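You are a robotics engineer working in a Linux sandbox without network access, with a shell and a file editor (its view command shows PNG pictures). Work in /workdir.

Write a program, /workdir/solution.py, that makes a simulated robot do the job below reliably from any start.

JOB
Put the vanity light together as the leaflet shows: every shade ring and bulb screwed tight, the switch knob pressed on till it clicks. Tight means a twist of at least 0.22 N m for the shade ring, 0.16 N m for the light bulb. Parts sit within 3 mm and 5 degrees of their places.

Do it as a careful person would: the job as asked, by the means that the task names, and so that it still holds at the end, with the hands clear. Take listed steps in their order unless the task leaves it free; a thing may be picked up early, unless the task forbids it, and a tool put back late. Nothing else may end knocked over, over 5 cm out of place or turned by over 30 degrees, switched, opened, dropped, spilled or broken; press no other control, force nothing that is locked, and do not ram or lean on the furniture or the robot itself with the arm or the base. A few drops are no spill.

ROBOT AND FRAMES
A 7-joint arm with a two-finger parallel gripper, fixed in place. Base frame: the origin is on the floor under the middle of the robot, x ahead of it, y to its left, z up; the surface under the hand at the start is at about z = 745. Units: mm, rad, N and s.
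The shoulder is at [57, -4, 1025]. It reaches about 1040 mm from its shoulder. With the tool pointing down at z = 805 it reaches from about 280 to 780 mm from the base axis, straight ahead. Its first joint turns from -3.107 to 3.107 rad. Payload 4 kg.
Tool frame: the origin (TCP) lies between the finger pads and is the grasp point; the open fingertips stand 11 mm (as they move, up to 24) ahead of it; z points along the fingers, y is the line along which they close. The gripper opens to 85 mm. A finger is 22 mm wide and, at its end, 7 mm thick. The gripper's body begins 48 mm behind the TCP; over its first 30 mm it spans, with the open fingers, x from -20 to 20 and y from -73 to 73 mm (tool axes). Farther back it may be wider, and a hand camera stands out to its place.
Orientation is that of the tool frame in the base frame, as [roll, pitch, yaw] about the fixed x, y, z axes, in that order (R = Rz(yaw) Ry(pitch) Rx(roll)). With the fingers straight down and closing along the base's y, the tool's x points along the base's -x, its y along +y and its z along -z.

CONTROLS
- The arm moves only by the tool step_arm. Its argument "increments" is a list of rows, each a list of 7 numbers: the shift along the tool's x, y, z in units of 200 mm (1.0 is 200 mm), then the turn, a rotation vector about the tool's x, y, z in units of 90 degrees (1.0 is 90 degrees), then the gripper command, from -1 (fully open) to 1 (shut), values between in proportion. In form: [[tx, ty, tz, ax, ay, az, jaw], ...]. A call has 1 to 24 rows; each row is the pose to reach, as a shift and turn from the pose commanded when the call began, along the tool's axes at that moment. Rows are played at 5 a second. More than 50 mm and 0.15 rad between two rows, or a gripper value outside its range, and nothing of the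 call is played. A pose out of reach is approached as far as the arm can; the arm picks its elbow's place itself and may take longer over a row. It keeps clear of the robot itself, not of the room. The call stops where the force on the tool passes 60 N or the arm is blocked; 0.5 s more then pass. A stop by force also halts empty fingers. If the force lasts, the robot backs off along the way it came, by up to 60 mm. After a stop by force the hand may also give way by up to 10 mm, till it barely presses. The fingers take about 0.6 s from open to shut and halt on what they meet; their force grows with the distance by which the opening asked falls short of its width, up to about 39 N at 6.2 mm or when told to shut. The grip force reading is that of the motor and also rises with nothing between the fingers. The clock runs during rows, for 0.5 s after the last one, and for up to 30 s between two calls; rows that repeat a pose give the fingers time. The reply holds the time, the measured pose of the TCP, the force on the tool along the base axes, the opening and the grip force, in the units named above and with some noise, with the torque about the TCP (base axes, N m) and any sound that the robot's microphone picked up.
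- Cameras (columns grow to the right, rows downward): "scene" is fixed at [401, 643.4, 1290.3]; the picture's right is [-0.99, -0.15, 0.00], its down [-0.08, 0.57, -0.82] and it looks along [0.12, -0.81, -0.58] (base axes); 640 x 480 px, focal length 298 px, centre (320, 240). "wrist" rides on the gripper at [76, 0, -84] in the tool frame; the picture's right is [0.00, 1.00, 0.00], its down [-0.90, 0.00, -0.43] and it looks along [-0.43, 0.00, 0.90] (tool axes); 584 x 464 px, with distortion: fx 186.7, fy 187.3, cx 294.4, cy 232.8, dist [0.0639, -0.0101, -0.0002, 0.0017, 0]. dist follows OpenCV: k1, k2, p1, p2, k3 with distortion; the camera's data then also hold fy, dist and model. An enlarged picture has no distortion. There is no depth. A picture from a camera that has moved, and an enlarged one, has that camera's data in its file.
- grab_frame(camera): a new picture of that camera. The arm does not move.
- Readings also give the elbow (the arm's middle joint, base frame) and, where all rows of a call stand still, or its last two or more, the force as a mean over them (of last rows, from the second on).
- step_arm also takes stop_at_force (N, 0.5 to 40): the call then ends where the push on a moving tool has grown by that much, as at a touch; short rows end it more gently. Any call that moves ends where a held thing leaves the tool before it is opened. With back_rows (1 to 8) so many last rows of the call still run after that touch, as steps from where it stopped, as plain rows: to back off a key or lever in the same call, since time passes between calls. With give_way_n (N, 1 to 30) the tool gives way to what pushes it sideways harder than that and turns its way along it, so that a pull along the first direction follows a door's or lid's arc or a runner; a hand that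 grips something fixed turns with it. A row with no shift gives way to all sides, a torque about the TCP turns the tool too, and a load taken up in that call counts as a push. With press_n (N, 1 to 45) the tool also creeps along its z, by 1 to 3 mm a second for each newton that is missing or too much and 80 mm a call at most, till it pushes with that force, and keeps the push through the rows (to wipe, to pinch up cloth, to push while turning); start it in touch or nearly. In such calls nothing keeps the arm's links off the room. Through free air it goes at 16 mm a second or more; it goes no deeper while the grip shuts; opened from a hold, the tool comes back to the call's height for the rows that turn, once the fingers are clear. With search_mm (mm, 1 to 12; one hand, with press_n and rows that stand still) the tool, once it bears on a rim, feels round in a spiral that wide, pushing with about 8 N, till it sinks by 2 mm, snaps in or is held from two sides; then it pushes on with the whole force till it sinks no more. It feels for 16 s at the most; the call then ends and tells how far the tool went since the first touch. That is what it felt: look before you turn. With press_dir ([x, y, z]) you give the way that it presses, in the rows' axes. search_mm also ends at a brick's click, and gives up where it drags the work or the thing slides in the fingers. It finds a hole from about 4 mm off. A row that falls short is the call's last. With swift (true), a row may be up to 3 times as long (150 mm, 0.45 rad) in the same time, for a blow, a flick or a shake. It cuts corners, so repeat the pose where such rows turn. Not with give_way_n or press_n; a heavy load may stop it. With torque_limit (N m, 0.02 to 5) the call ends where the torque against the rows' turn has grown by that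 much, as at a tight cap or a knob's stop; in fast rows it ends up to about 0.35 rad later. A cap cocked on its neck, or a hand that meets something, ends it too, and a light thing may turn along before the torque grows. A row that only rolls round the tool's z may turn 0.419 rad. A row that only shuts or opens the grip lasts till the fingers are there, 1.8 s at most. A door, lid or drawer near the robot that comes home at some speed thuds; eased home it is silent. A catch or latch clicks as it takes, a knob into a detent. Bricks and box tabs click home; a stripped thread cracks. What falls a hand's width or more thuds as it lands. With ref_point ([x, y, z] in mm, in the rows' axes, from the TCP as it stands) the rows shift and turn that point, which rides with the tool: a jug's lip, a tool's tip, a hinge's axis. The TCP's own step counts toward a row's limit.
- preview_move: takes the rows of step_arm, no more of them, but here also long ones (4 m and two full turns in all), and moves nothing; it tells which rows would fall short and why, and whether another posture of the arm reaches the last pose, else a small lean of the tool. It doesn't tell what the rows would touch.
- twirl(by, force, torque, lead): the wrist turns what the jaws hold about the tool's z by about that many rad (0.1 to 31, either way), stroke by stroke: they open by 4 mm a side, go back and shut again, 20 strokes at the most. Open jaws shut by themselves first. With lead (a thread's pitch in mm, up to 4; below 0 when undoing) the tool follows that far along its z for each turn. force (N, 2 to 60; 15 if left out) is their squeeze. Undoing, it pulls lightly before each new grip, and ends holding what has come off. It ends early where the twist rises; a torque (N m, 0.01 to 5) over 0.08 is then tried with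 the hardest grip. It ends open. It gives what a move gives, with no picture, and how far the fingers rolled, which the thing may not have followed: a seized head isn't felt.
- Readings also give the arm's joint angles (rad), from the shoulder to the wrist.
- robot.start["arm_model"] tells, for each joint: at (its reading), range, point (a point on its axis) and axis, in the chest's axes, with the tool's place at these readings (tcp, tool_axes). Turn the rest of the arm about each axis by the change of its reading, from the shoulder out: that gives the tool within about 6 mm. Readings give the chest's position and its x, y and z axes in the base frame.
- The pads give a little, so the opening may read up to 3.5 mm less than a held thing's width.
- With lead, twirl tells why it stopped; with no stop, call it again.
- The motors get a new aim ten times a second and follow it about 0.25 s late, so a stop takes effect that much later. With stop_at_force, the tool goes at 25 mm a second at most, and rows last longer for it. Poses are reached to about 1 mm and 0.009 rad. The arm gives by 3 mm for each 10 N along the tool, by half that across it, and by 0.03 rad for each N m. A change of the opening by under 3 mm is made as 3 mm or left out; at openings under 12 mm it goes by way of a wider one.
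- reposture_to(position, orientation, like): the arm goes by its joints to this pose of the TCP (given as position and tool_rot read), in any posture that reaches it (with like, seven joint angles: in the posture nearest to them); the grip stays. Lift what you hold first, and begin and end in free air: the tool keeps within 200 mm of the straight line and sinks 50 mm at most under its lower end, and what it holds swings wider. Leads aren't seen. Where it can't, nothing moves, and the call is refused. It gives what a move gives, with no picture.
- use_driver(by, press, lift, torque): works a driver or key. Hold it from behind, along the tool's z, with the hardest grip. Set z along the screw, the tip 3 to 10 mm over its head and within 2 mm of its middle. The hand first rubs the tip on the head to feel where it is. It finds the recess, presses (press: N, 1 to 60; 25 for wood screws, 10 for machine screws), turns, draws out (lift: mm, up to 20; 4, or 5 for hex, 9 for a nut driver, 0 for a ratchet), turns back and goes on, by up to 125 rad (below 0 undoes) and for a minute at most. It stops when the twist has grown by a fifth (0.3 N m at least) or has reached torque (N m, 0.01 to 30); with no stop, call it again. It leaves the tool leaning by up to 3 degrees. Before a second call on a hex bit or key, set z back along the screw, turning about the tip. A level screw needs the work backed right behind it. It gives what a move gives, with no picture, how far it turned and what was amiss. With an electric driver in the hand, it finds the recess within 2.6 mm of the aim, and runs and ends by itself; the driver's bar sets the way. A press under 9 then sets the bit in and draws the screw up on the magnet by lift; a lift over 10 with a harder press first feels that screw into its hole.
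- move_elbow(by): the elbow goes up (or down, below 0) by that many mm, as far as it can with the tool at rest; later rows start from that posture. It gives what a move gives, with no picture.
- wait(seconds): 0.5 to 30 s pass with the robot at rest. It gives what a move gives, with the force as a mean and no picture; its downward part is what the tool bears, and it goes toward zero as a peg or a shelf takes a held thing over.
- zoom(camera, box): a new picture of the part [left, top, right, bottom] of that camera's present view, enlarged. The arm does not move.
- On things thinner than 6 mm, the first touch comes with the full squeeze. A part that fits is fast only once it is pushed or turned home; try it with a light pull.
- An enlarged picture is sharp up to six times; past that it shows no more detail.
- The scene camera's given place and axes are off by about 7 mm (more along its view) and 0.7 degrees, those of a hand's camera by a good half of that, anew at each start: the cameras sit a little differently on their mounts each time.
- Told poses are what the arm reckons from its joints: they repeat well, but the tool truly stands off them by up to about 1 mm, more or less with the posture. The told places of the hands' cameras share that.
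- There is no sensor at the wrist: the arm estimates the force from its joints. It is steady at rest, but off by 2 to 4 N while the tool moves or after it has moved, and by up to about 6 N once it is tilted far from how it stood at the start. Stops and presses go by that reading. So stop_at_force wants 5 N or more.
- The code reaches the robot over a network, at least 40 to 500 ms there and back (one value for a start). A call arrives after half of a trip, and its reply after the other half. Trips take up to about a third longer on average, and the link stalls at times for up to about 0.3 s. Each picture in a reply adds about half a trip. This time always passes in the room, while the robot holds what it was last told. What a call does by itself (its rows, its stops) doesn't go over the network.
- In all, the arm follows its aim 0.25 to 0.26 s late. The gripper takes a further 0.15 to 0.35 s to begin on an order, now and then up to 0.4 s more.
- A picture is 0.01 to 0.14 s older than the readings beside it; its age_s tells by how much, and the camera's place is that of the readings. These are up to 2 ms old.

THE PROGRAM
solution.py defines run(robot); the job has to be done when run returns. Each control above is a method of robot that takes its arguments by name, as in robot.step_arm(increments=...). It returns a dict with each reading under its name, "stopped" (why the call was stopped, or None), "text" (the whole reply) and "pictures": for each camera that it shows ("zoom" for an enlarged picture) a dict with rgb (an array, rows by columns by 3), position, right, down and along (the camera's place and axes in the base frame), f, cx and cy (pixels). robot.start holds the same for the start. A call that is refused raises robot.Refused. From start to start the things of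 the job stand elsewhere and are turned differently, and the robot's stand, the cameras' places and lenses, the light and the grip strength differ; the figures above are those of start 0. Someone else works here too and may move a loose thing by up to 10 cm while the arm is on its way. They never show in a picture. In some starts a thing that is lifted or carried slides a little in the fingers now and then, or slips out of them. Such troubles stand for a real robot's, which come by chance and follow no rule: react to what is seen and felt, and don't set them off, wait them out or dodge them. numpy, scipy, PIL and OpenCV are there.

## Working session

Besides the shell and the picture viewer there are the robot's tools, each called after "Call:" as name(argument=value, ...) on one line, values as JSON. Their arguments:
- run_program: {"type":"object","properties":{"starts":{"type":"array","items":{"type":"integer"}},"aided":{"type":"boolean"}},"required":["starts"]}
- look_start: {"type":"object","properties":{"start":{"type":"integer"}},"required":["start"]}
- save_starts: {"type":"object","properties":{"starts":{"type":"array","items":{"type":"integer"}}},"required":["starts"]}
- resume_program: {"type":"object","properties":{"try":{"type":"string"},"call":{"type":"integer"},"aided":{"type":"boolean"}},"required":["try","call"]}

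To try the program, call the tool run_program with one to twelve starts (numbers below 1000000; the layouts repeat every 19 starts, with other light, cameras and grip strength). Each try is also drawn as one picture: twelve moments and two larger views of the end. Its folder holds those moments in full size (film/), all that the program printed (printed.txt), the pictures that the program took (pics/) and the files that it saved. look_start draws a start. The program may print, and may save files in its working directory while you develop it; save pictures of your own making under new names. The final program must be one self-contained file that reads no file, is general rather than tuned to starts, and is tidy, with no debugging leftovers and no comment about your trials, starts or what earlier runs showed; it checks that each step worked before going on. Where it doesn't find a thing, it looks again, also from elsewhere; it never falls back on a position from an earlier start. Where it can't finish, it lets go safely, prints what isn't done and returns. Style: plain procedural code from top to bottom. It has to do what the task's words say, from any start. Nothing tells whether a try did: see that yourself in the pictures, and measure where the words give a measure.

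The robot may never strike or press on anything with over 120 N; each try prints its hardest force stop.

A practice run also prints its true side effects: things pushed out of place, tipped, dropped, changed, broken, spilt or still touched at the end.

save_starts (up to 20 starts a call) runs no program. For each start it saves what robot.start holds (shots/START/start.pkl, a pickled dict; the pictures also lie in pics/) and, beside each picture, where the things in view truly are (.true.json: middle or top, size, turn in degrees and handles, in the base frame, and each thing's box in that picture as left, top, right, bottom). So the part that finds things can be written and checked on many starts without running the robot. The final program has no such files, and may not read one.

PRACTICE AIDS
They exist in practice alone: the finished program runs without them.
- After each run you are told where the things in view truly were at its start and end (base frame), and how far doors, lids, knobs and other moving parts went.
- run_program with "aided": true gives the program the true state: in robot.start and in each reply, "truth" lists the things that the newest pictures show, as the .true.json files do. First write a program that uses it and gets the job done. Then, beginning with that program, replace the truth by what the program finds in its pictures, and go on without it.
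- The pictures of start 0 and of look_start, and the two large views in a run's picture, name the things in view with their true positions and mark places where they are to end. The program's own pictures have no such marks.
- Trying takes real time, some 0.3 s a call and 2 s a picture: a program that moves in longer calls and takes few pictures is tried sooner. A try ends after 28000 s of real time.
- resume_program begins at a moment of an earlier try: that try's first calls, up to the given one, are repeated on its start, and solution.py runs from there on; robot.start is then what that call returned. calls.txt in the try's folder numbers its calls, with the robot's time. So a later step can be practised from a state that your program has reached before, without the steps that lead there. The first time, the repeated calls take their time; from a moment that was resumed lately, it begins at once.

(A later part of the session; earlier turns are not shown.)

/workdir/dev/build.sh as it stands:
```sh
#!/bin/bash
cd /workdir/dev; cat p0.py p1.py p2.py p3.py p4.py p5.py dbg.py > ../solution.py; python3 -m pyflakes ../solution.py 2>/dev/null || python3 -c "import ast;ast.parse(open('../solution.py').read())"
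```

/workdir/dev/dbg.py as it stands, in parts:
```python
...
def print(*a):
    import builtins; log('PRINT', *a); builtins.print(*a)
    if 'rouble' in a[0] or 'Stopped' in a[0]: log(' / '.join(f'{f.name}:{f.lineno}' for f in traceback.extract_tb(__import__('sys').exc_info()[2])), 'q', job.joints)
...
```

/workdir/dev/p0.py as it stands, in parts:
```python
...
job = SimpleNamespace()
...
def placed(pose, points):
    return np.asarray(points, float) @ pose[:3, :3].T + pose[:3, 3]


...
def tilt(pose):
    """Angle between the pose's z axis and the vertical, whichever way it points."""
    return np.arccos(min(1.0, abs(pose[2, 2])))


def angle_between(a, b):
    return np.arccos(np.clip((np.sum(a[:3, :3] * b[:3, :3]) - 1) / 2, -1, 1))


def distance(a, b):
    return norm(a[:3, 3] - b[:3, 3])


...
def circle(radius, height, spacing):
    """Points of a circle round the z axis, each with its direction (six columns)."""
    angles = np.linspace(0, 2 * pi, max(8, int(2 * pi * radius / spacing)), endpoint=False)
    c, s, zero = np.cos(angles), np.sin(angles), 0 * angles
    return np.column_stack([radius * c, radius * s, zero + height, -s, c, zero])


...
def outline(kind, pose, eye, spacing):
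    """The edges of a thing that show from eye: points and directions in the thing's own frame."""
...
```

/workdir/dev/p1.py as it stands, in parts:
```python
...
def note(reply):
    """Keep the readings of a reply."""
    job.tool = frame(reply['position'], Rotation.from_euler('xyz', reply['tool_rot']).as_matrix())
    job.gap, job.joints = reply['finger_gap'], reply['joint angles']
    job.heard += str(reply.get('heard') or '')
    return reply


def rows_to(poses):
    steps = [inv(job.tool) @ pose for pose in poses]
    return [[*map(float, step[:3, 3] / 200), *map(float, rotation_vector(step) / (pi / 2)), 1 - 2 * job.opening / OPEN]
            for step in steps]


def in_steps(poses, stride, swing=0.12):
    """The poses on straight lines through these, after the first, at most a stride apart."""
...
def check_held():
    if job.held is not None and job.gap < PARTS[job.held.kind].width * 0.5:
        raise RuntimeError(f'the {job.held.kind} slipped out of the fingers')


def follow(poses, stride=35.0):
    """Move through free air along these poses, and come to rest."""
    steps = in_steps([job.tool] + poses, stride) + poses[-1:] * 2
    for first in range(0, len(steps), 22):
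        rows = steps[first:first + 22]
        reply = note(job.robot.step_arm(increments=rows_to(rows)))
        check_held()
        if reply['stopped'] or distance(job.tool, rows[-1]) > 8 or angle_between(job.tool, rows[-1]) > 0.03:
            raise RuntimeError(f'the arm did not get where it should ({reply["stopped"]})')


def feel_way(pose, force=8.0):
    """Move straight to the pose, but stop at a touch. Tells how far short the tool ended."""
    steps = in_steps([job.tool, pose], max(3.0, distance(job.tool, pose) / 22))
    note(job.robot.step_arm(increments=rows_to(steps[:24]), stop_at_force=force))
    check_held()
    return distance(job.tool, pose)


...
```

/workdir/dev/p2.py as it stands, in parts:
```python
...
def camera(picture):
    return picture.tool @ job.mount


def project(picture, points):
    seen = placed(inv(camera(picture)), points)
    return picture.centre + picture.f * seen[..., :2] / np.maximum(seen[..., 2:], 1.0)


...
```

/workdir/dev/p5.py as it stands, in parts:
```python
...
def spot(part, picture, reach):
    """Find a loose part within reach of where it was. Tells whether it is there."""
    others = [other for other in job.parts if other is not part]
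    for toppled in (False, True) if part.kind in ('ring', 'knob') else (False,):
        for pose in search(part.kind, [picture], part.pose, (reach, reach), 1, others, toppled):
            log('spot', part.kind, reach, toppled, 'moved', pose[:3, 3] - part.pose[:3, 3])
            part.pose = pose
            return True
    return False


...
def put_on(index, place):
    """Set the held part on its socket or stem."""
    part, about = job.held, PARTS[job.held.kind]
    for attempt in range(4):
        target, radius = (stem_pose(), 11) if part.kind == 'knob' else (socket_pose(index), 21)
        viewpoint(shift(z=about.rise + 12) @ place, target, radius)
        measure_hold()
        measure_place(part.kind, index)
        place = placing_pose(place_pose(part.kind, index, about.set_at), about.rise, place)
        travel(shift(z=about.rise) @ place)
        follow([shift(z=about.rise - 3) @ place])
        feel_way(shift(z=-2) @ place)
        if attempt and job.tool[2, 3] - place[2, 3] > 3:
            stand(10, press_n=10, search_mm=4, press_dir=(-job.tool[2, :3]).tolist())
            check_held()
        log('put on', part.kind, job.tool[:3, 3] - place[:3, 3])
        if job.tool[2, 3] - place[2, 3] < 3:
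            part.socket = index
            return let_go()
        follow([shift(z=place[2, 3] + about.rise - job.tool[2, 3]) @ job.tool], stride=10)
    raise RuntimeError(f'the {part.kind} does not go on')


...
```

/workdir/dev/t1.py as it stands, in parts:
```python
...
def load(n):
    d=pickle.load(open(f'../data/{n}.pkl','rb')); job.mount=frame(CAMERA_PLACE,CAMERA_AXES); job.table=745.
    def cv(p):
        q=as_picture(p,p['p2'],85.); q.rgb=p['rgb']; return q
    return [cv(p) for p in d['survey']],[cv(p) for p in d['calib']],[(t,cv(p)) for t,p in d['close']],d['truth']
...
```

View /workdir/v/a.jpg

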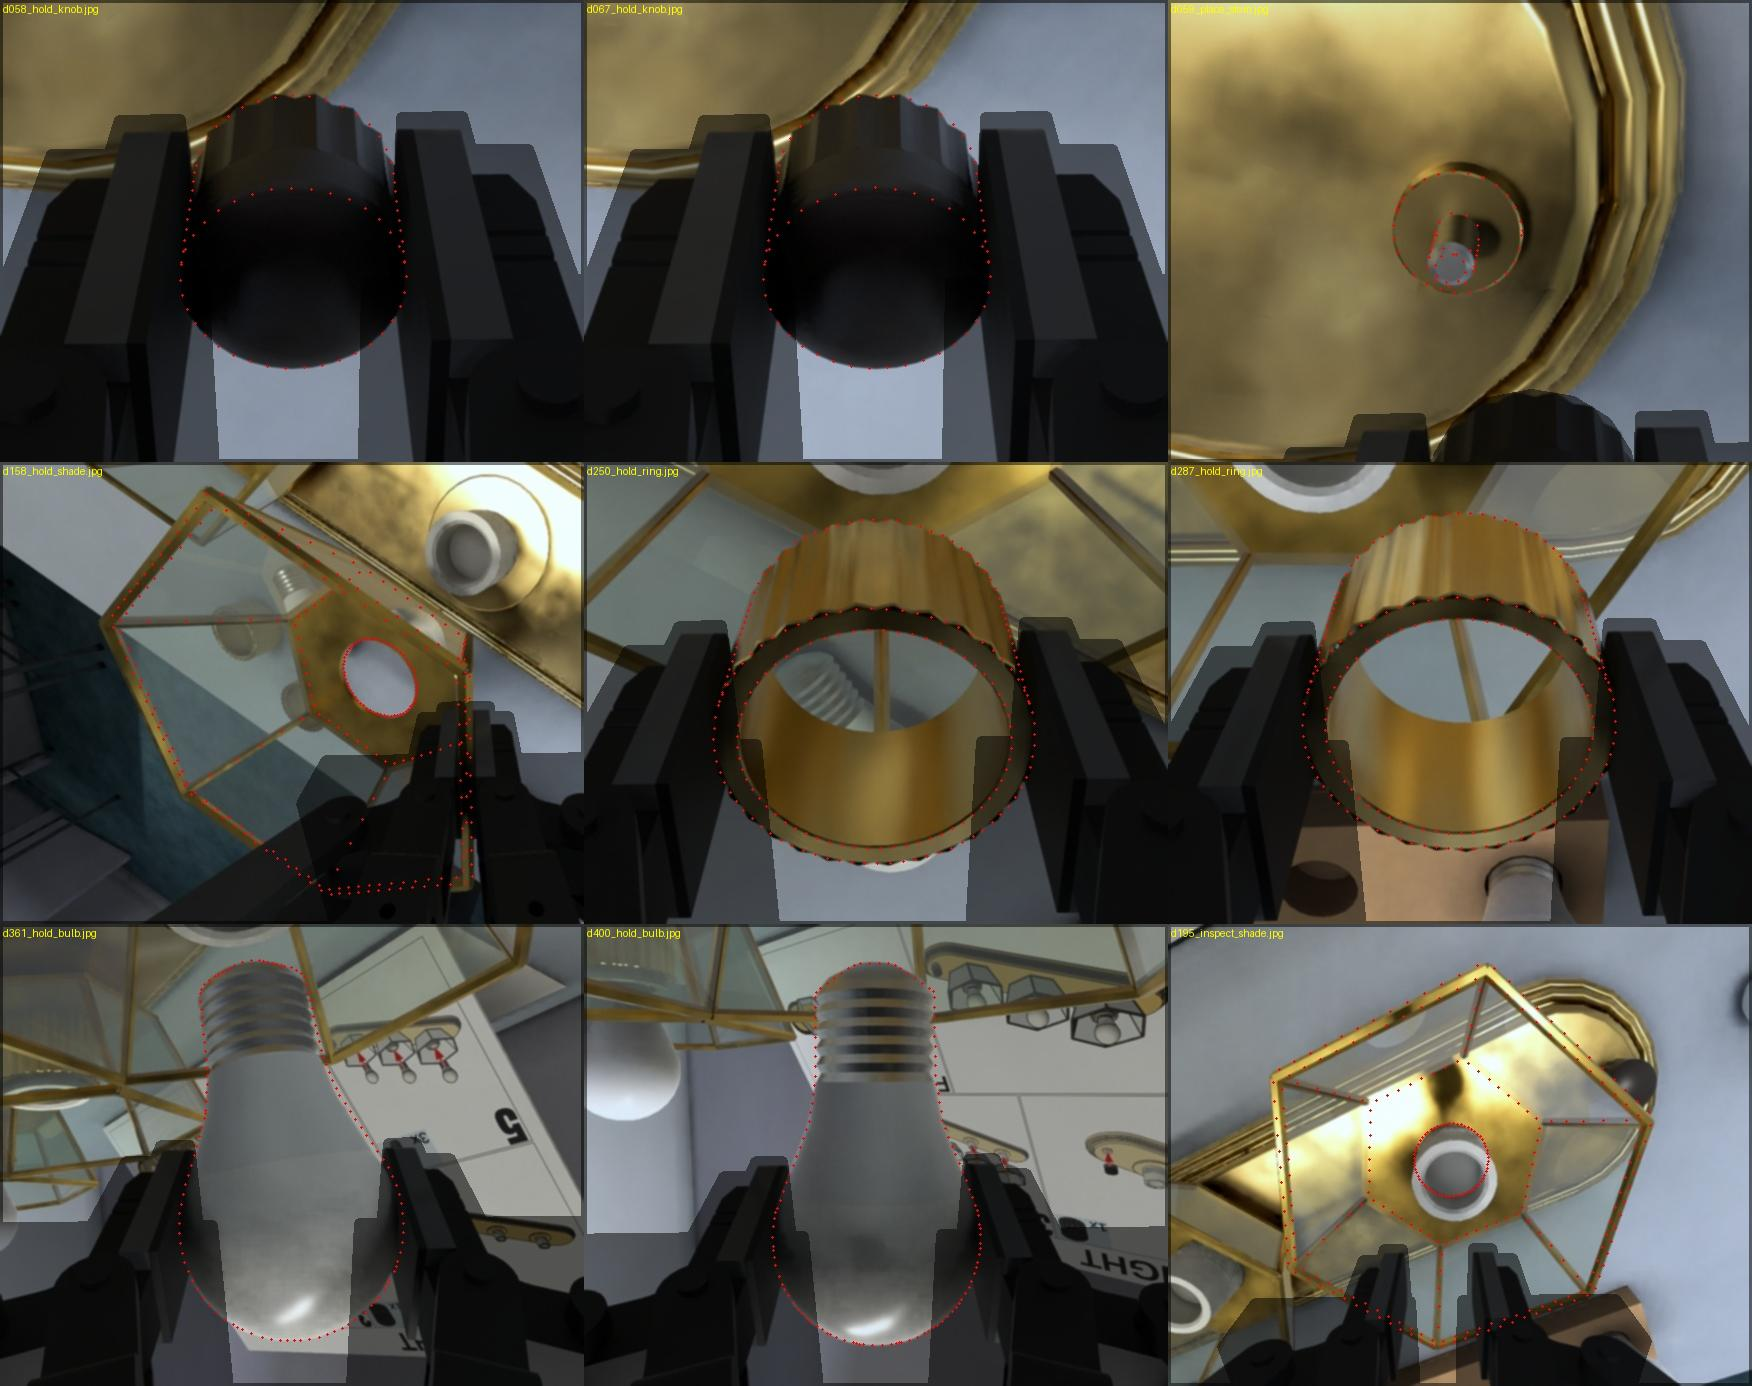

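```bash
cd /workdir; python3 - <<'E'
import pickle
d=pickle.load(open('data/21.pkl','rb'))
for t in d['truth'][:14]: print(t)
print(d['start'].keys())
E
```

```text
{'name': 'lamp bar', 'centre': [649.0, 172.0, 781.0], 'size': [569.0, 124.0, 72.0], 'yaw': -91.0, 'tilt': 0, 'foot_top_z': [745.0, 817.0]}
{'name': 'glass shade', 'centre': [620.0, 589.0, 775.0], 'size': [155.0, 134.0, 60.0], 'yaw': -83.0, 'tilt': 0, 'foot_top_z': [745.0, 805.0]}
{'name': 'glass shade', 'centre': [432.0, 493.0, 775.0], 'size': [155.0, 134.0, 60.0], 'yaw': 101.0, 'tilt': 0, 'foot_top_z': [745.0, 805.0]}
{'name': 'glass shade', 'centre': [453.0, -214.0, 775.0], 'size': [155.0, 134.0, 60.0], 'yaw': -88.0, 'tilt': 0, 'foot_top_z': [745.0, 805.0]}
{'name': 'shade ring', 'centre': [476.0, 331.0, 760.0], 'size': [47.0, 47.0, 30.0], 'yaw': -94.0, 'tilt': 0, 'foot_top_z': [745.0, 775.0]}
{'name': 'light bulb', 'centre': [541.0, 131.0, 765.0], 'size': [47.0, 47.0, 83.0], 'yaw': 28.0, 'tilt': 79, 'foot_top_z': [728.0, 802.0]}
{'name': 'shade ring', 'centre': [386.0, -29.0, 760.0], 'size': [47.0, 47.0, 30.0], 'yaw': -23.0, 'tilt': 0, 'foot_top_z': [745.0, 775.0]}
{'name': 'light bulb', 'centre': [646.0, -199.0, 765.0], 'size': [47.0, 47.0, 83.0], 'yaw': 12.0, 'tilt': 79, 'foot_top_z': [725.0, 805.0]}
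{'name': 'shade ring', 'centre': [450.0, 251.0, 760.0], 'size': [47.0, 47.0, 30.0], 'yaw': 20.0, 'tilt': 0, 'foot_top_z': [745.0, 775.0]}
{'name': 'light bulb', 'centre': [460.0, -35.0, 790.0], 'size': [47.0, 47.0, 83.0], 'yaw': -90.0, 'tilt': 0, 'foot_top_z': [749.0, 832.0]}
{'name': 'switch knob', 'centre': [568.0, -179.0, 756.0], 'size': [24.0, 24.0, 22.0], 'yaw': -159.0, 'tilt': 0, 'foot_top_z': [745.0, 767.0]}
{'name': 'bulb holder', 'centre': [460.0, 40.0, 756.0], 'size': [210.0, 60.0, 22.0], 'yaw': -90.0, 'tilt': 0, 'foot_top_z': [745.0, 767.0]}
{'name': 'leaflet', 'centre': [891.0, 83.0, 878.0], 'size': [420.0, 193.0, 265.0], 'yaw': -93.0, 'tilt': 0, 'foot_top_z': [745.0, 1010.0]}
{'name': 'center cap', 'centre': [500.0, 835.0, 752.0], 'size': [25.0, 25.0, 15.0], 'yaw': -90.0, 'tilt': 0, 'foot_top_z': [745.0, 760.0]}
dict_keys(['stopped', 'text', 'time_s', 'position', 'tool_rot', 'force', 'torque', 'finger_gap', 'finger_force', 'joint angles', 'elbow', 'chest position', 'chest axes', 'truth', 'pictures', 'arm_model'])
```

```bash
cd /workdir; cat > dev/dbg.py <<'E'


import pickle, time, traceback, sys
np.set_printoptions(precision=2, suppress=True, linewidth=200, legacy='1.25')
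_L = SimpleNamespace(n=0, t=0, calls=0, f=None, g=None, t0=time.time(), truth=[])
_N = {'knob': 'switch knob', 'shade': 'glass shade', 'ring': 'shade ring', 'bulb': 'light bulb', 'globe': 'light bulb'}
def _true(kind, pose):
    c = placed(pose, {'shade': [0, 0, 30], 'bulb': [0, 0, -18], 'globe': [0, 0, -18]}.get(kind, [0, 0, 0]))
    ts = [t for t in _L.truth if t['name'] == _N.get(kind)]
    if not ts: return ''
    t = min(ts, key=lambda t: norm(t['centre'] - c))
    return f' | true-est {np.round(t["centre"] - c, 1)} tilt {t["tilt"]} est {np.degrees(tilt(pose)):.0f}'
def log(*a, dbg=None, at=None):
    s = f'[{_L.calls} {_L.t:.0f}s] ' + ' '.join(str(np.round(x, 2) if isinstance(x, float) else x) for x in a)
    if at is not None: s += _true(*at)
    if dbg is not None:
        pic, kind, pose = dbg
        s += _true(kind, pose)
        im = (pic.smooth ** 2 * 255).astype(np.uint8); im[pic.clear == 0] //= 2
        e = outline(kind, pose, camera(pic)[:3, 3], 2.)
        for u in project(pic, placed(pose, e[:, :3])): cv2.circle(im, tuple(int(round(v)) for v in np.clip(u, -999, 999)), 1, (255, 0, 0), -1)
        cv2.imwrite(f'd{_L.calls:03d}_{a[0]}_{kind}.jpg', im[..., ::-1])
    _L.f.write(s + '\n'); _L.f.flush()
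class _R:
    def __init__(s, r): s.r = r; s.start = r.start; s.Refused = r.Refused
    def __getattr__(s, n):
        def f(**k):
            r = getattr(s.r, n)(**k); _L.calls += 1; _L.t = r.get('time_s', _L.t)
            if r.get('truth'): _L.truth = r['truth']
            fr = sys._getframe(1); st = []
            while fr and len(st) < 4: st.append(fr.f_code.co_name); fr = fr.f_back
            if n != 'preview_move':
                _L.g.write(f'{_L.calls} {_L.t:.1f} {n} {"<".join(st)} {({a: b for a, b in k.items() if a != "increments"})} rows {len(k.get("increments", []))} p {r.get("position")} F {r.get("force")} T {r.get("torque")} gap {r.get("finger_gap")} ff {r.get("finger_force")} q {r.get("joint angles")} {r.get("stopped")} {r.get("heard")}\n')
                if n == 'zoom' and r.get('truth'): _L.g.write('    ' + '; '.join(f'{t["name"].split()[-1]} {[int(v) for v in t["centre"]]} {t["yaw"]:.0f} {t["tilt"]}' for t in r['truth'] if t['name'] in list(_N.values()) + ['lamp bar', 'bulb holder', 'leaflet']) + '\n')
                _L.g.flush()
            if n != 'twirl' and (r.get('stopped') or r.get('heard')): log('  >>', n, str(r.get('stopped'))[:70], r.get('heard'), r.get('position'), r.get('force'), r.get('finger_gap'))
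            if n == 'twirl' and r.get('heard'): log('  >> heard', r['heard'])
            if 'would fall short' in r: log('  preview:', r['would fall short'][:150])
            return r
        return f
def print(*a):
    import builtins; log('PRINT', *a); builtins.print(*a)
    if 'rouble' in a[0] or 'Stopped' in a[0]: log(' / '.join(f'{f.name}:{f.lineno}' for f in traceback.extract_tb(sys.exc_info()[2])), 'q', job.joints)
_run = run
def run(robot):
    _L.f = open('log.txt', 'w'); _L.g = open('trace.txt', 'w')
    try: _run(_R(robot))
    finally: log('end; real', round(time.time() - _L.t0), 'cpu', round(time.process_time()))
E
python3 - <<'E'
p='/workdir/dev/p1.py'; s=open(p).read()
old=s[s.index("def follow("):s.index("def feel_way(")]
new='''def is_at(pose):
    return distance(job.tool, pose) < 4 and angle_between(job.tool, pose) < 0.02


def follow(poses, stride=35.0):
    """Move through free air along these poses, and come to rest."""
    steps = in_steps([job.tool] + poses, stride) + poses[-1:] * 2
    for first in range(0, len(steps), 22):
        rows = steps[first:first + 22]
        reply = note(job.robot.step_arm(increments=rows_to(rows)))
        if not reply['stopped'] and not is_at(rows[-1]) and distance(job.tool, rows[-1]) < 30:
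            reply = note(job.robot.step_arm(increments=rows_to(in_steps([job.tool, rows[-1]], stride)[:20] + rows[-1:])))
        check_held()
        if reply['stopped'] or distance(job.tool, rows[-1]) > 8 or angle_between(job.tool, rows[-1]) > 0.03:
            raise RuntimeError(f'the arm did not get where it should ({reply["stopped"]})')


'''
s=s.replace(old,new); open(p,'w').write(s)
p='/workdir/dev/p5.py'; s=open(p).read()
s=s.replace("""log('spot', part.kind, reach, toppled, 'moved', pose[:3, 3] - part.pose[:3, 3])""","""log('spot', part.kind, reach, toppled, 'moved', pose[:3, 3] - part.pose[:3, 3], at=(part.kind, pose))""")
s=s.replace("if attempt and job.tool[2, 3] - place[2, 3] > 3:","if (attempt or part.kind == 'knob') and job.tool[2, 3] - place[2, 3] > 3:")
open(p,'w').write(s)
E
bash dev/build.sh
```

```text
(no output)
```

Call:
run_program(starts=[38,39,40,41,42,43], aided=true)

```text
start 38: the program ran to its end; ended at 879 s after 402 calls; force stops 0; side effects: none; picture: runs/020_start38/film.png
truly, at the start (base frame, mm): lamp bar middle [659.0, -98.0, 781.0], turned -85.0 degrees; glass shade middle [840.0, 290.0, 775.0], turned -97.0 degrees; glass shade middle [473.0, 276.0, 775.0], turned -100.0 degrees; glass shade middle [432.0, -459.0, 775.0], turned -116.0 degrees; shade ring middle [508.0, 99.0, 760.0], turned 117.0 degrees; light bulb middle [408.0, -48.0, 765.0], turned 119.0 degrees; shade ring middle [714.0, 250.0, 760.0], turned 103.0 degrees; light bulb middle [400.0, -259.0, 765.0], turned -26.0 degrees; shade ring middle [510.0, -28.0, 760.0], turned 11.0 degrees; light bulb middle [589.0, -509.0, 765.0], turned -137.0 degrees; switch knob middle [654.0, -454.0, 756.0], turned -162.0 degrees; center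 cap middle [500.0, 585.0, 752.0], turned -90.0 degrees
truly, at the end (base frame, mm): lamp bar middle [645.0, -90.0, 781.0], turned -86.0 degrees; glass shade middle [634.0, 69.0, 809.0], turned -146.0 degrees; glass shade middle [646.0, -89.0, 809.0], turned 95.0 degrees; glass shade middle [657.0, -249.0, 809.0], turned -89.0 degrees; shade ring middle [634.0, 70.0, 797.0], turned 80.0 degrees; light bulb middle [408.0, -48.0, 765.0], turned 119.0 degrees; shade ring middle [645.0, -90.0, 797.0], turned 69.0 degrees; light bulb middle [400.0, -259.0, 765.0], turned -26.0 degrees; shade ring middle [504.0, -3.0, 769.0], turned 10.0 degrees; light bulb middle [589.0, -509.0, 765.0], turned -137.0 degrees; switch knob middle [663.0, -341.0, 783.0], turned -152.0 degrees; bulb holder middle [460.0, -210.0, 756.0], turned -90.0 degrees; leaflet middle [911.0, -43.0, 878.0], turned -86.0 degrees
Trouble: the shade does not go on.
Trouble: the arm did not get where it should (stopped in row 5: the held thing left the tool; the commanded pose is now the measured one).
Trouble while recovering: the ring slipped out of the fingers.
Trouble: found no way to take the ring.
Trouble: found no way to take the ring.
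Trouble: found no way to take the ring.
Trouble: found no way to take the ring.
Trouble: found no way to take the ring.
Trouble: found no way to take the ring.
Trouble: found no way to take the ring.
Trouble: found no way to take the ring.
Trouble: found no way to take the ring.
Trouble: found no way to take the ring.
Trouble: found no way to take the ring.
Not done: 1 x ring, 3 x bulb.

start 39: the program ran to its end; ended at 954 s after 367 calls; force stops 0; side effects: none; picture: runs/020_start39/film.png
truly, at the start (base frame, mm): lamp bar middle [615.0, 270.0, 781.0], turned -90.0 degrees; glass shade middle [801.0, 598.0, 775.0], turned -160.0 degrees; glass shade middle [475.0, 689.0, 775.0], turned -117.0 degrees; glass shade middle [494.0, -131.0, 775.0], turned -99.0 degrees; shade ring middle [384.0, 231.0, 760.0], turned 176.0 degrees; light bulb middle [413.0, 312.0, 765.0], turned -27.0 degrees; shade ring middle [480.0, 430.0, 760.0], turned 82.0 degrees; light bulb middle [380.0, 125.0, 765.0], turned -174.0 degrees; shade ring middle [482.0, 345.0, 760.0], turned 101.0 degrees; light bulb middle [408.0, 63.0, 765.0], turned 21.0 degrees; switch knob middle [728.0, -70.0, 756.0], turned 129.0 degrees; bulb holder middle [460.0, 140.0, 756.0], turned -90.0 degrees
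truly, at the end (base frame, mm): lamp bar middle [615.0, 270.0, 781.0], turned -90.0 degrees; glass shade middle [615.0, 430.0, 809.0], turned 150.0 degrees; glass shade middle [616.0, 269.0, 809.0], turned -150.0 degrees; glass shade middle [616.0, 109.0, 809.0], turned -30.0 degrees; shade ring middle [615.0, 110.0, 797.0], turned 135.0 degrees; light bulb middle [615.0, 270.0, 835.0], turned -30.0 degrees; shade ring middle [615.0, 430.0, 797.0], turned 73.0 degrees; light bulb middle [380.0, 125.0, 765.0], turned -174.0 degrees; shade ring middle [615.0, 270.0, 797.0], turned 75.0 degrees; light bulb middle [408.0, 63.0, 765.0], turned 21.0 degrees; switch knob middle [614.0, 18.0, 783.0], turned 146.0 degrees; bulb holder middle [460.0, 140.0, 756.0], turned -90.0 degrees
Trouble: found no way to take the bulb.
Trouble: found no way to take the bulb.
Trouble: found no way to take the bulb.
Trouble: found no way to take the bulb.
Trouble: found no way to take the bulb.
Trouble: found no way to take the bulb.
Trouble: found no way to take the bulb.
Trouble: found no way to take the bulb.
Trouble: found no way to take the bulb.
Trouble: found no way to take the bulb.
Trouble: found no way to take the bulb.
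Trouble: found no way to take the bulb.
Trouble: found no way to take the bulb.
Trouble: found no way to take the bulb.
Not done: 2 x bulb.

start 40: the program ran to its end; ended at 1226 s after 400 calls; force stops 0; side effects: none; picture: runs/020_start40/film.png
truly, at the start (base frame, mm): lamp bar middle [649.0, 172.0, 781.0], turned -91.0 degrees; glass shade middle [620.0, 589.0, 775.0], turned -83.0 degrees; glass shade middle [432.0, 493.0, 775.0], turned 101.0 degrees; glass shade middle [453.0, -214.0, 775.0], turned -88.0 degrees; shade ring middle [476.0, 331.0, 760.0], turned -94.0 degrees; light bulb middle [541.0, 131.0, 765.0], turned 28.0 degrees; shade ring middle [386.0, -29.0, 760.0], turned -23.0 degrees; light bulb middle [646.0, -199.0, 765.0], turned 12.0 degrees; shade ring middle [450.0, 251.0, 760.0], turned 20.0 degrees; light bulb middle [460.0, -35.0, 790.0], turned -90.0 degrees; switch knob middle [568.0, -179.0, 756.0], turned -159.0 degrees; bulb holder middle [460.0, 40.0, 756.0], turned -90.0 degrees
truly, at the end (base frame, mm): lamp bar middle [650.0, 175.0, 781.0], turned -91.0 degrees; glass shade middle [652.0, 336.0, 809.0], turned -91.0 degrees; glass shade middle [650.0, 174.0, 809.0], turned 89.0 degrees; glass shade middle [648.0, 15.0, 809.0], turned -31.0 degrees; shade ring middle [652.0, 335.0, 797.0], turned -105.0 degrees; light bulb middle [652.0, 335.0, 835.0], turned 125.0 degrees; shade ring middle [648.0, 15.0, 797.0], turned -34.0 degrees; light bulb middle [650.0, 175.0, 835.0], turned 98.0 degrees; shade ring middle [650.0, 175.0, 797.0], turned -6.0 degrees; light bulb middle [648.0, 15.0, 835.0], turned -73.0 degrees; switch knob middle [647.0, -77.0, 783.0], turned -149.0 degrees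; bulb holder middle [460.0, 40.0, 756.0], turned -90.0 degrees; leaflet middle [891.0, 83.0, 878.0], turned -93.0 degrees
The vanity light is assembled.

start 41: the program ran to its end; ended at 1320 s after 415 calls; force stops 0; side effects: none; picture: runs/020_start41/film.png
truly, at the start (base frame, mm): lamp bar middle [576.0, 185.0, 781.0], turned -89.0 degrees; glass shade middle [718.0, 594.0, 775.0], turned -17.0 degrees; glass shade middle [493.0, 638.0, 775.0], turned 76.0 degrees; glass shade middle [651.0, -217.0, 775.0], turned -78.0 degrees; shade ring middle [457.0, 231.0, 760.0], turned -9.0 degrees; light bulb middle [321.0, 31.0, 765.0], turned 149.0 degrees; shade ring middle [445.0, 310.0, 760.0], turned 129.0 degrees; light bulb middle [325.0, 142.0, 765.0], turned 157.0 degrees; shade ring middle [366.0, 489.0, 760.0], turned 21.0 degrees; light bulb middle [391.0, -237.0, 765.0], turned -70.0 degrees; switch knob middle [692.0, -43.0, 756.0], turned 59.0 degrees; leaflet middle [765.0, 220.0, 878.0], turned -92.0 degrees; bulb holder middle [410.0, 40.0, 756.0], turned -90.0 degrees
truly, at the end (base frame, mm): lamp bar middle [574.0, 184.0, 781.0], turned -89.0 degrees; glass shade middle [573.0, 344.0, 809.0], turned -30.0 degrees; glass shade middle [574.0, 186.0, 809.0], turned 31.0 degrees; glass shade middle [577.0, 26.0, 809.0], turned -28.0 degrees; shade ring middle [574.0, 184.0, 797.0], turned -33.0 degrees; light bulb middle [574.0, 184.0, 835.0], turned -151.0 degrees; shade ring middle [577.0, 24.0, 797.0], turned 76.0 degrees; light bulb middle [571.0, 344.0, 835.0], turned 175.0 degrees; shade ring middle [571.0, 344.0, 797.0], turned -21.0 degrees; light bulb middle [577.0, 24.0, 835.0], turned -6.0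 degrees; switch knob middle [579.0, -68.0, 783.0], turned 120.0 degrees; leaflet middle [765.0, 220.0, 878.0], turned -92.0 degrees; bulb holder middle [410.0, 40.0, 756.0], turned -90.0 degrees
The vanity light is assembled.

start 42: the program ran to its end; ended at 1408 s after 532 calls; force stops 0; side effects: none; picture: runs/020_start42/film.png
truly, at the start (base frame, mm): lamp bar middle [627.0, 120.0, 781.0], turned -98.0 degrees; glass shade middle [751.0, 510.0, 775.0], turned 86.0 degrees; glass shade middle [565.0, 620.0, 775.0], turned 179.0 degrees; glass shade middle [508.0, -278.0, 775.0], turned -94.0 degrees; shade ring middle [463.0, 354.0, 760.0], turned 177.0 degrees; light bulb middle [377.0, 102.0, 765.0], turned -7.0 degrees; shade ring middle [397.0, 280.0, 760.0], turned 37.0 degrees; light bulb middle [476.0, 14.0, 790.0], turned -90.0 degrees; shade ring middle [411.0, 195.0, 760.0], turned 27.0 degrees; light bulb middle [400.0, -20.0, 765.0], turned 6.0 degrees; switch knob middle [752.0, -203.0, 756.0], turned 23.0 degrees; bulb holder middle [476.0, 14.0, 756.0], turned -90.0 degrees
truly, at the end (base frame, mm): lamp bar middle [625.0, 120.0, 781.0], turned -99.0 degrees; glass shade middle [650.0, 279.0, 809.0], turned 81.0 degrees; glass shade middle [624.0, 119.0, 809.0], turned 141.0 degrees; glass shade middle [600.0, -39.0, 809.0], turned -38.0 degrees; shade ring middle [650.0, 278.0, 797.0], turned 160.0 degrees; light bulb middle [625.0, 120.0, 835.0], turned 125.0 degrees; shade ring middle [600.0, -38.0, 797.0], turned -11.0 degrees; light bulb middle [600.0, -38.0, 835.0], turned -97.0 degrees; shade ring middle [625.0, 120.0, 797.0], turned -6.0 degrees; light bulb middle [650.0, 278.0, 835.0],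 turned 122.0 degrees; switch knob middle [586.0, -129.0, 783.0], turned 24.0 degrees; bulb holder middle [476.0, 14.0, 756.0], turned -90.0 degrees; leaflet middle [907.0, 173.0, 878.0], turned -95.0 degrees
Trouble: the knob cannot be placed as it is held.
Trouble: the bulb does not stay put.
Trouble: the bulb does not go on.
The vanity light is assembled.

start 43: the program ran to its end; ended at 1464 s after 482 calls; force stops 0; side effects: none; picture: runs/020_start43/film.png
truly, at the start (base frame, mm): lamp bar middle [615.0, 170.0, 781.0], turned -90.0 degrees; glass shade middle [786.0, 576.0, 775.0], turned -175.0 degrees; glass shade middle [542.0, 583.0, 775.0], turned -86.0 degrees; glass shade middle [487.0, -257.0, 775.0], turned -116.0 degrees; shade ring middle [470.0, 323.0, 760.0], turned 106.0 degrees; light bulb middle [465.0, 193.0, 765.0], turned -73.0 degrees; shade ring middle [376.0, 180.0, 760.0], turned 113.0 degrees; light bulb middle [484.0, 13.0, 790.0], turned -95.0 degrees; shade ring middle [375.0, 47.0, 760.0], turned -163.0 degrees; light bulb middle [388.0, -73.0, 765.0], turned 178.0 degrees; switch knob middle [648.0, -182.0, 756.0], turned -15.0 degrees; bulb holder middle [484.0, 13.0, 756.0], turned -95.0 degrees
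truly, at the end (base frame, mm): lamp bar middle [615.0, 170.0, 781.0], turned -90.0 degrees; glass shade middle [615.0, 330.0, 809.0], turned -150.0 degrees; glass shade middle [616.0, 170.0, 809.0], turned -89.0 degrees; glass shade middle [616.0, 10.0, 809.0], turned -90.0 degrees; shade ring middle [615.0, 330.0, 797.0], turned 81.0 degrees; light bulb middle [615.0, 330.0, 835.0], turned 130.0 degrees; shade ring middle [615.0, 170.0, 797.0], turned 88.0 degrees; light bulb middle [615.0, 10.0, 835.0], turned -90.0 degrees; shade ring middle [615.0, 10.0, 797.0], turned 173.0 degrees; light bulb middle [615.0, 170.0, 835.0], turned 145.0 degrees; switch knob middle [615.0, -82.0, 783.0], turned 0.0 degrees; bulb holder middle [484.0, 13.0, 756.0], turned -95.0 degrees
Trouble: the bulb does not stay put.
Trouble: the bulb does not stay put.
Trouble: the bulb does not stay put.
Trouble: the place for the bulb cannot be made out.
The vanity light is assembled.
```

```bash
cd /workdir; cat > dev/lg.sh <<'E'
#!/bin/bash
# lg.sh RUNDIR [from] [to] : compact log
awk -v a=${2:-0} -v b=${3:-99999} '{n=substr($1,2)+0; if(n>=a&&n<=b) print}' /workdir/runs/$1/log.txt | sed 's/  */ /g; s/the force on the tool changed by as much as was asked.*None \[/touch [/; s/the twist at the wrist rose to the torque asked for/TIGHT/; s/array//g' | cut -c1-210 | uniq
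E
chmod +x dev/lg.sh; dev/lg.sh 020_start38 | head -75
```

```text
[40 67s] stem {0: 0.18823529411764706, 2: 0.7529411764705882}
[40 67s] bring knob [(0.7, ([ 653., -455.]), 0)]
[47 90s] plan knob pick [ -0.65 746.6 773.79 0.01 -0.09 0.13] place [ -0.51 712.21 802.2 0.01 -0.09 0.08]
[51 96s] spot knob 15 False moved [ 0.4 0.21 -0.15] | true-est [0.2 0.4 0.3] tilt 0 est 0
[58 109s] hold knob [0.68, 0.52, 0.6] [-1.34 0.31 1.88] [-0.08 -1.77 -0.01] | true-est [ 0.6 -0.2 1.8] tilt 0 est 2
[59 109s] place knob [0.51 0.18 0. ] -0.02
[63 114s] >> step_arm stopped in row 7: the force on the tool changed by as much as was aske None [680.7, -349.2, 810.7] [-1.3, 0.4, 0.7] 23.5
[64 119s] >> step_arm stopped in row 10: it sank and bears again, or is held from two sides; None [679.1, -349.3, 801.7] [-1.2, 0.3, 0.5] 23.5
[64 119s] put on knob [-2.01 -0.16 -2.02]
[69 125s] inspect knob 0.86 [-0.18 -2.16 -0.74] [-1.02 0.4 0.01] | true-est [ 1.1 -0.6 1.9] tilt 0 est 1
[74 133s] press 20 -0.52 
[75 136s] >> step_arm None snap [682.7, -349.1, 818.0] [-11.0, 6.2, 31.8] 0.0
[75 136s] press 32 -1.12 snap
[81 142s] inspect knob 0.84 [-0.54 -1.94 -1.91] [-1.03 0.4 0. ] | true-est [ 0.9 -1. 2.1] tilt 0 est 1
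[81 142s] room ring 0.01
[81 142s] room ring 0.02
[81 142s] bring shade [(0.0, ([839., 290.]), 0), (0.0, ([ 432., -459.]), 2), (0.0, ([473., 276.]), 0)]
[86 150s] plan shade pick [ 0.39 776.35 797.26 -0.18 -0.3 1.04] place [ 0.2 560.11 831.32 -0.32 -0.14 0.41]
[93 162s] spot shade 130 False moved [ 86.12 -23.13 -0.03] | true-est [0. 0.3 0.3] tilt 0 est 0
[94 162s] plan shade pick [ 0.33 847.57 796.89 0.09 -0.42 1.15] place [ 0.2 557.78 831. -0.2 -0.38 0.46]
[98 169s] spot shade 15 False moved [-0.24 0.42 0.24] | true-est [ 0.3 -0.1 0. ] tilt 0 est 0
[106 188s] hold shade [0.63, 0.63, 0.49] [-0.05 0.13 1.2 ] [-0. -0.07 -0.01] | true-est [ 0.4 -0.4 -1.6] tilt 1 est 0
[107 188s] place shade [-0.97 -0.14 0. ] -0.43
[111 195s] put on shade [ 0.42 -0.14 1.45]
[116 201s] inspect shade 0.69 [0.5 0.45 1.04] [0.01 0.07 0.16] | true-est [-0.4 -0.4 -0.9] tilt 0 est 0
[116 201s] bring shade [(0.0, ([ 432., -459.]), 2), (0.0, ([473., 276.]), 1)]
[123 210s] plan shade pick [ -0.79 601.41 797.31 -0.34 0.08 -0.22] place [ -0.3 669.98 831.32 -0.35 0.04 -0.13]
[127 216s] spot shade 15 False moved [ 0.44 -0.02 -0.03] | true-est [-0.5 0.1 0.2] tilt 0 est 0
[134 231s] hold shade [0.51, 0.41, 0.51] [ 0.31 -0.45 -0.9 ] [ 0.6 -0.37 -0.47] | true-est [-3.1 0.1 -3.2] tilt 1 est 1
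[135 231s] place shade [-0.13 -0.13 0. ] 0.33
[139 239s] >> step_arm stopped in row 16: the force on the tool changed by as much as was ask None [699.9, -199.9, 834.0] [0.8, -0.3, 0.1] 2.8
[139 239s] put on shade [0.8 0.65 3.81]
[143 242s] hold shade [0.53, 0.47, 0.53] [-0.07 -0.1 -0.11] [ 0.1 -0.14 -0.14] | true-est [-3.1 -0.3 -3. ] tilt 1 est 0
[144 242s] place shade [-0.06 -0.04 0. ] -0.01
[148 249s] >> step_arm stopped in row 15: the force on the tool changed by as much as was ask None [699.5, -200.5, 834.3] [1.9, 1.2, -2.5] 2.8
[149 267s] put on shade [5.78 0.43 2.68]
[155 274s] inspect shade 0.49 [ 0.56 0.52 -0.54] [ 0.02 0.16 -1.27] | true-est [-0.2 -0.5 0.7] tilt 0 est 0
[155 274s] bring shade [(0.0, ([473., 276.]), 1)]
[160 281s] plan shade pick [ 0.46 486.69 797.3 0.35 -0.04 -0.1 ] place [ -0.19 545.73 831.32 0.1 -0.34 -1.29]
[164 287s] spot shade 15 False moved [ 0.35 -0.18 0.53] | true-est [-0.6 0.1 -0.3] tilt 0 est 0
[172 305s] hold shade [0.46, 0.46, 0.55] [ 1.79 -0.46 -4.01] [ 0.21 -0.36 0.04] | true-est [ 1.3 1.9 -3.2] tilt 1 est 1
[173 305s] place shade [ 0.48 -1.7 0. ] 0.26
[177 309s] >> step_arm stopped in row 4: the force on the tool changed by as much as was aske None [596.4, -105.6, 865.7] [-2.1, 1.0, -2.8] 2.8
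[177 309s] put on shade [-0.44 -1.52 37.28]
[181 314s] hold shade [0.5, 0.39, 0.5] [ 0.09 -0.02 0. ] [-0. 0.09 0.11] | true-est [ 1.3 2.9 -3. ] tilt 1 est 0
[182 314s] place shade [-0.16 -0.2 0. ] 0.01
[186 320s] >> step_arm stopped in row 4: the force on the tool changed by as much as was aske None [596.3, -105.7, 866.6] [-1.5, 0.5, -2.0] 2.8
[187 339s] put on shade [-3.07 2.18 3.38]
[192 345s] hold shade [0.49, 0.39, 0.49] [-0.09 -0. -0.02] [-0.11 -0.16 0.14] | true-est [ 1.2 2.2 -3.2] tilt 1 est 0
[193 345s] place shade [-1.83 0.96 0. ] -0.22
[197 353s] >> step_arm stopped in row 16: the force on the tool changed by as much as was ask None [593.8, -104.0, 832.0] [-2.6, 0.2, 0.0] 2.8
[198 371s] put on shade [-6.15 3.93 3.02]
[203 375s] hold shade [0.47, 0.38, 0.47] [-0.09 -0.08 0.2 ] [-0.25 -0.21 0.43] | true-est [ 1.5 3.1 -3.1] tilt 1 est 1
[204 375s] place shade [-6.4 1.53 0. ] -0.51
[208 383s] >> step_arm stopped in row 16: the force on the tool changed by as much as was ask None [587.3, -102.4, 832.1] [-1.2, 1.1, -0.2] 2.8
[209 397s] put on shade [-4.61 11.19 3.04]
[211 400s] PRINT Trouble: the shade does not go on.
[211 400s] persist:1374 / bring:1269 / put_on:1187 q [0.066, 0.522, 0.389, 1.901, -0.644, 0.449, -0.761]
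[214 404s] hold shade [0.48, 0.36, 0.48] [-0.12 -0.16 0.21] [-0.23 -0.23 0.05] | true-est [ 0.4 2.7 -3. ] tilt 1 est 0
[217 408s] >> step_arm stopped in row 8: the force on the tool changed by as much as was aske None [462.3, 241.3, 798.1] [-1.2, 0.8, -0.5] 2.8
[219 412s] bring shade [(0.0, ([518., 271.]), 1)]
[224 419s] plan shade pick [ 0.43 502.8 801.4 0.32 -0.15 -0.43] place [ -0.19 537.86 831.32 0.1 -0.34 -1.29]
[228 425s] spot shade 15 False moved [ 0.71 1.24 -4.41] | true-est [-0.3 1.3 0.3] tilt 0 est 0
[236 442s] hold shade [0.62, 0.61, 0.5] [-0.16 -1.11 2.73] [0.52 0.03 0.03] | true-est [ 0.5 0.7 -0.9] tilt 1 est 1
[237 442s] place shade [-5.25 7.86 0. ] 0.2
[241 451s] put on shade [ 0.6 -0.09 1.18]
[246 458s] inspect shade 0.67 [-0.5 0.74 0.24] [-0.04 0.42 -0.6 ] | true-est [ 0.2 0.8 -0.1] tilt 0 est 0
[246 458s] bring ring [(0.1, ([714., 250.]), 0), (0.0, ([508., 99.]), 0), (0.0, ([509., -28.]), 1)]
[252 466s] plan ring pick [ -0.06 450.37 779.3 0. 0. 0.06] place [ -0.15 591.93 825.34 -0. 0. -0.02]
[256 472s] spot ring 15 False moved [ 0.1 0.04 -0.01] | true-est [0.4 0.1 0.2] tilt 0 est 0
[262 484s] >> step_arm stopped in row 5: the held thing left the tool; the commanded pose is None [527.8, -40.4, 907.2] [-0.1, 0.3, -0.2] 23.5
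[262 484s] PRINT Trouble: the arm did not get where it should (stopped in row 5: the held thing left the tool; the commanded pose is now the measured one).
[262 484s] persist:1374 / bring:1269 / put_on:1172 / viewpoint:903 / follow:312 q [0.185, 0.534, 0.422, 1.651, -0.257, 1.012, 0.295]
[264 489s] PRINT Trouble while recovering: the ring slipped out of the fingers.
[264 489s] persist:1380 / recover:1361 / lay_down:1215 / travel:797 / follow:310 / check_held:295 q [0.749, 0.792, 0.337, 1.538, -0.321, 0.862, -0.297]
```

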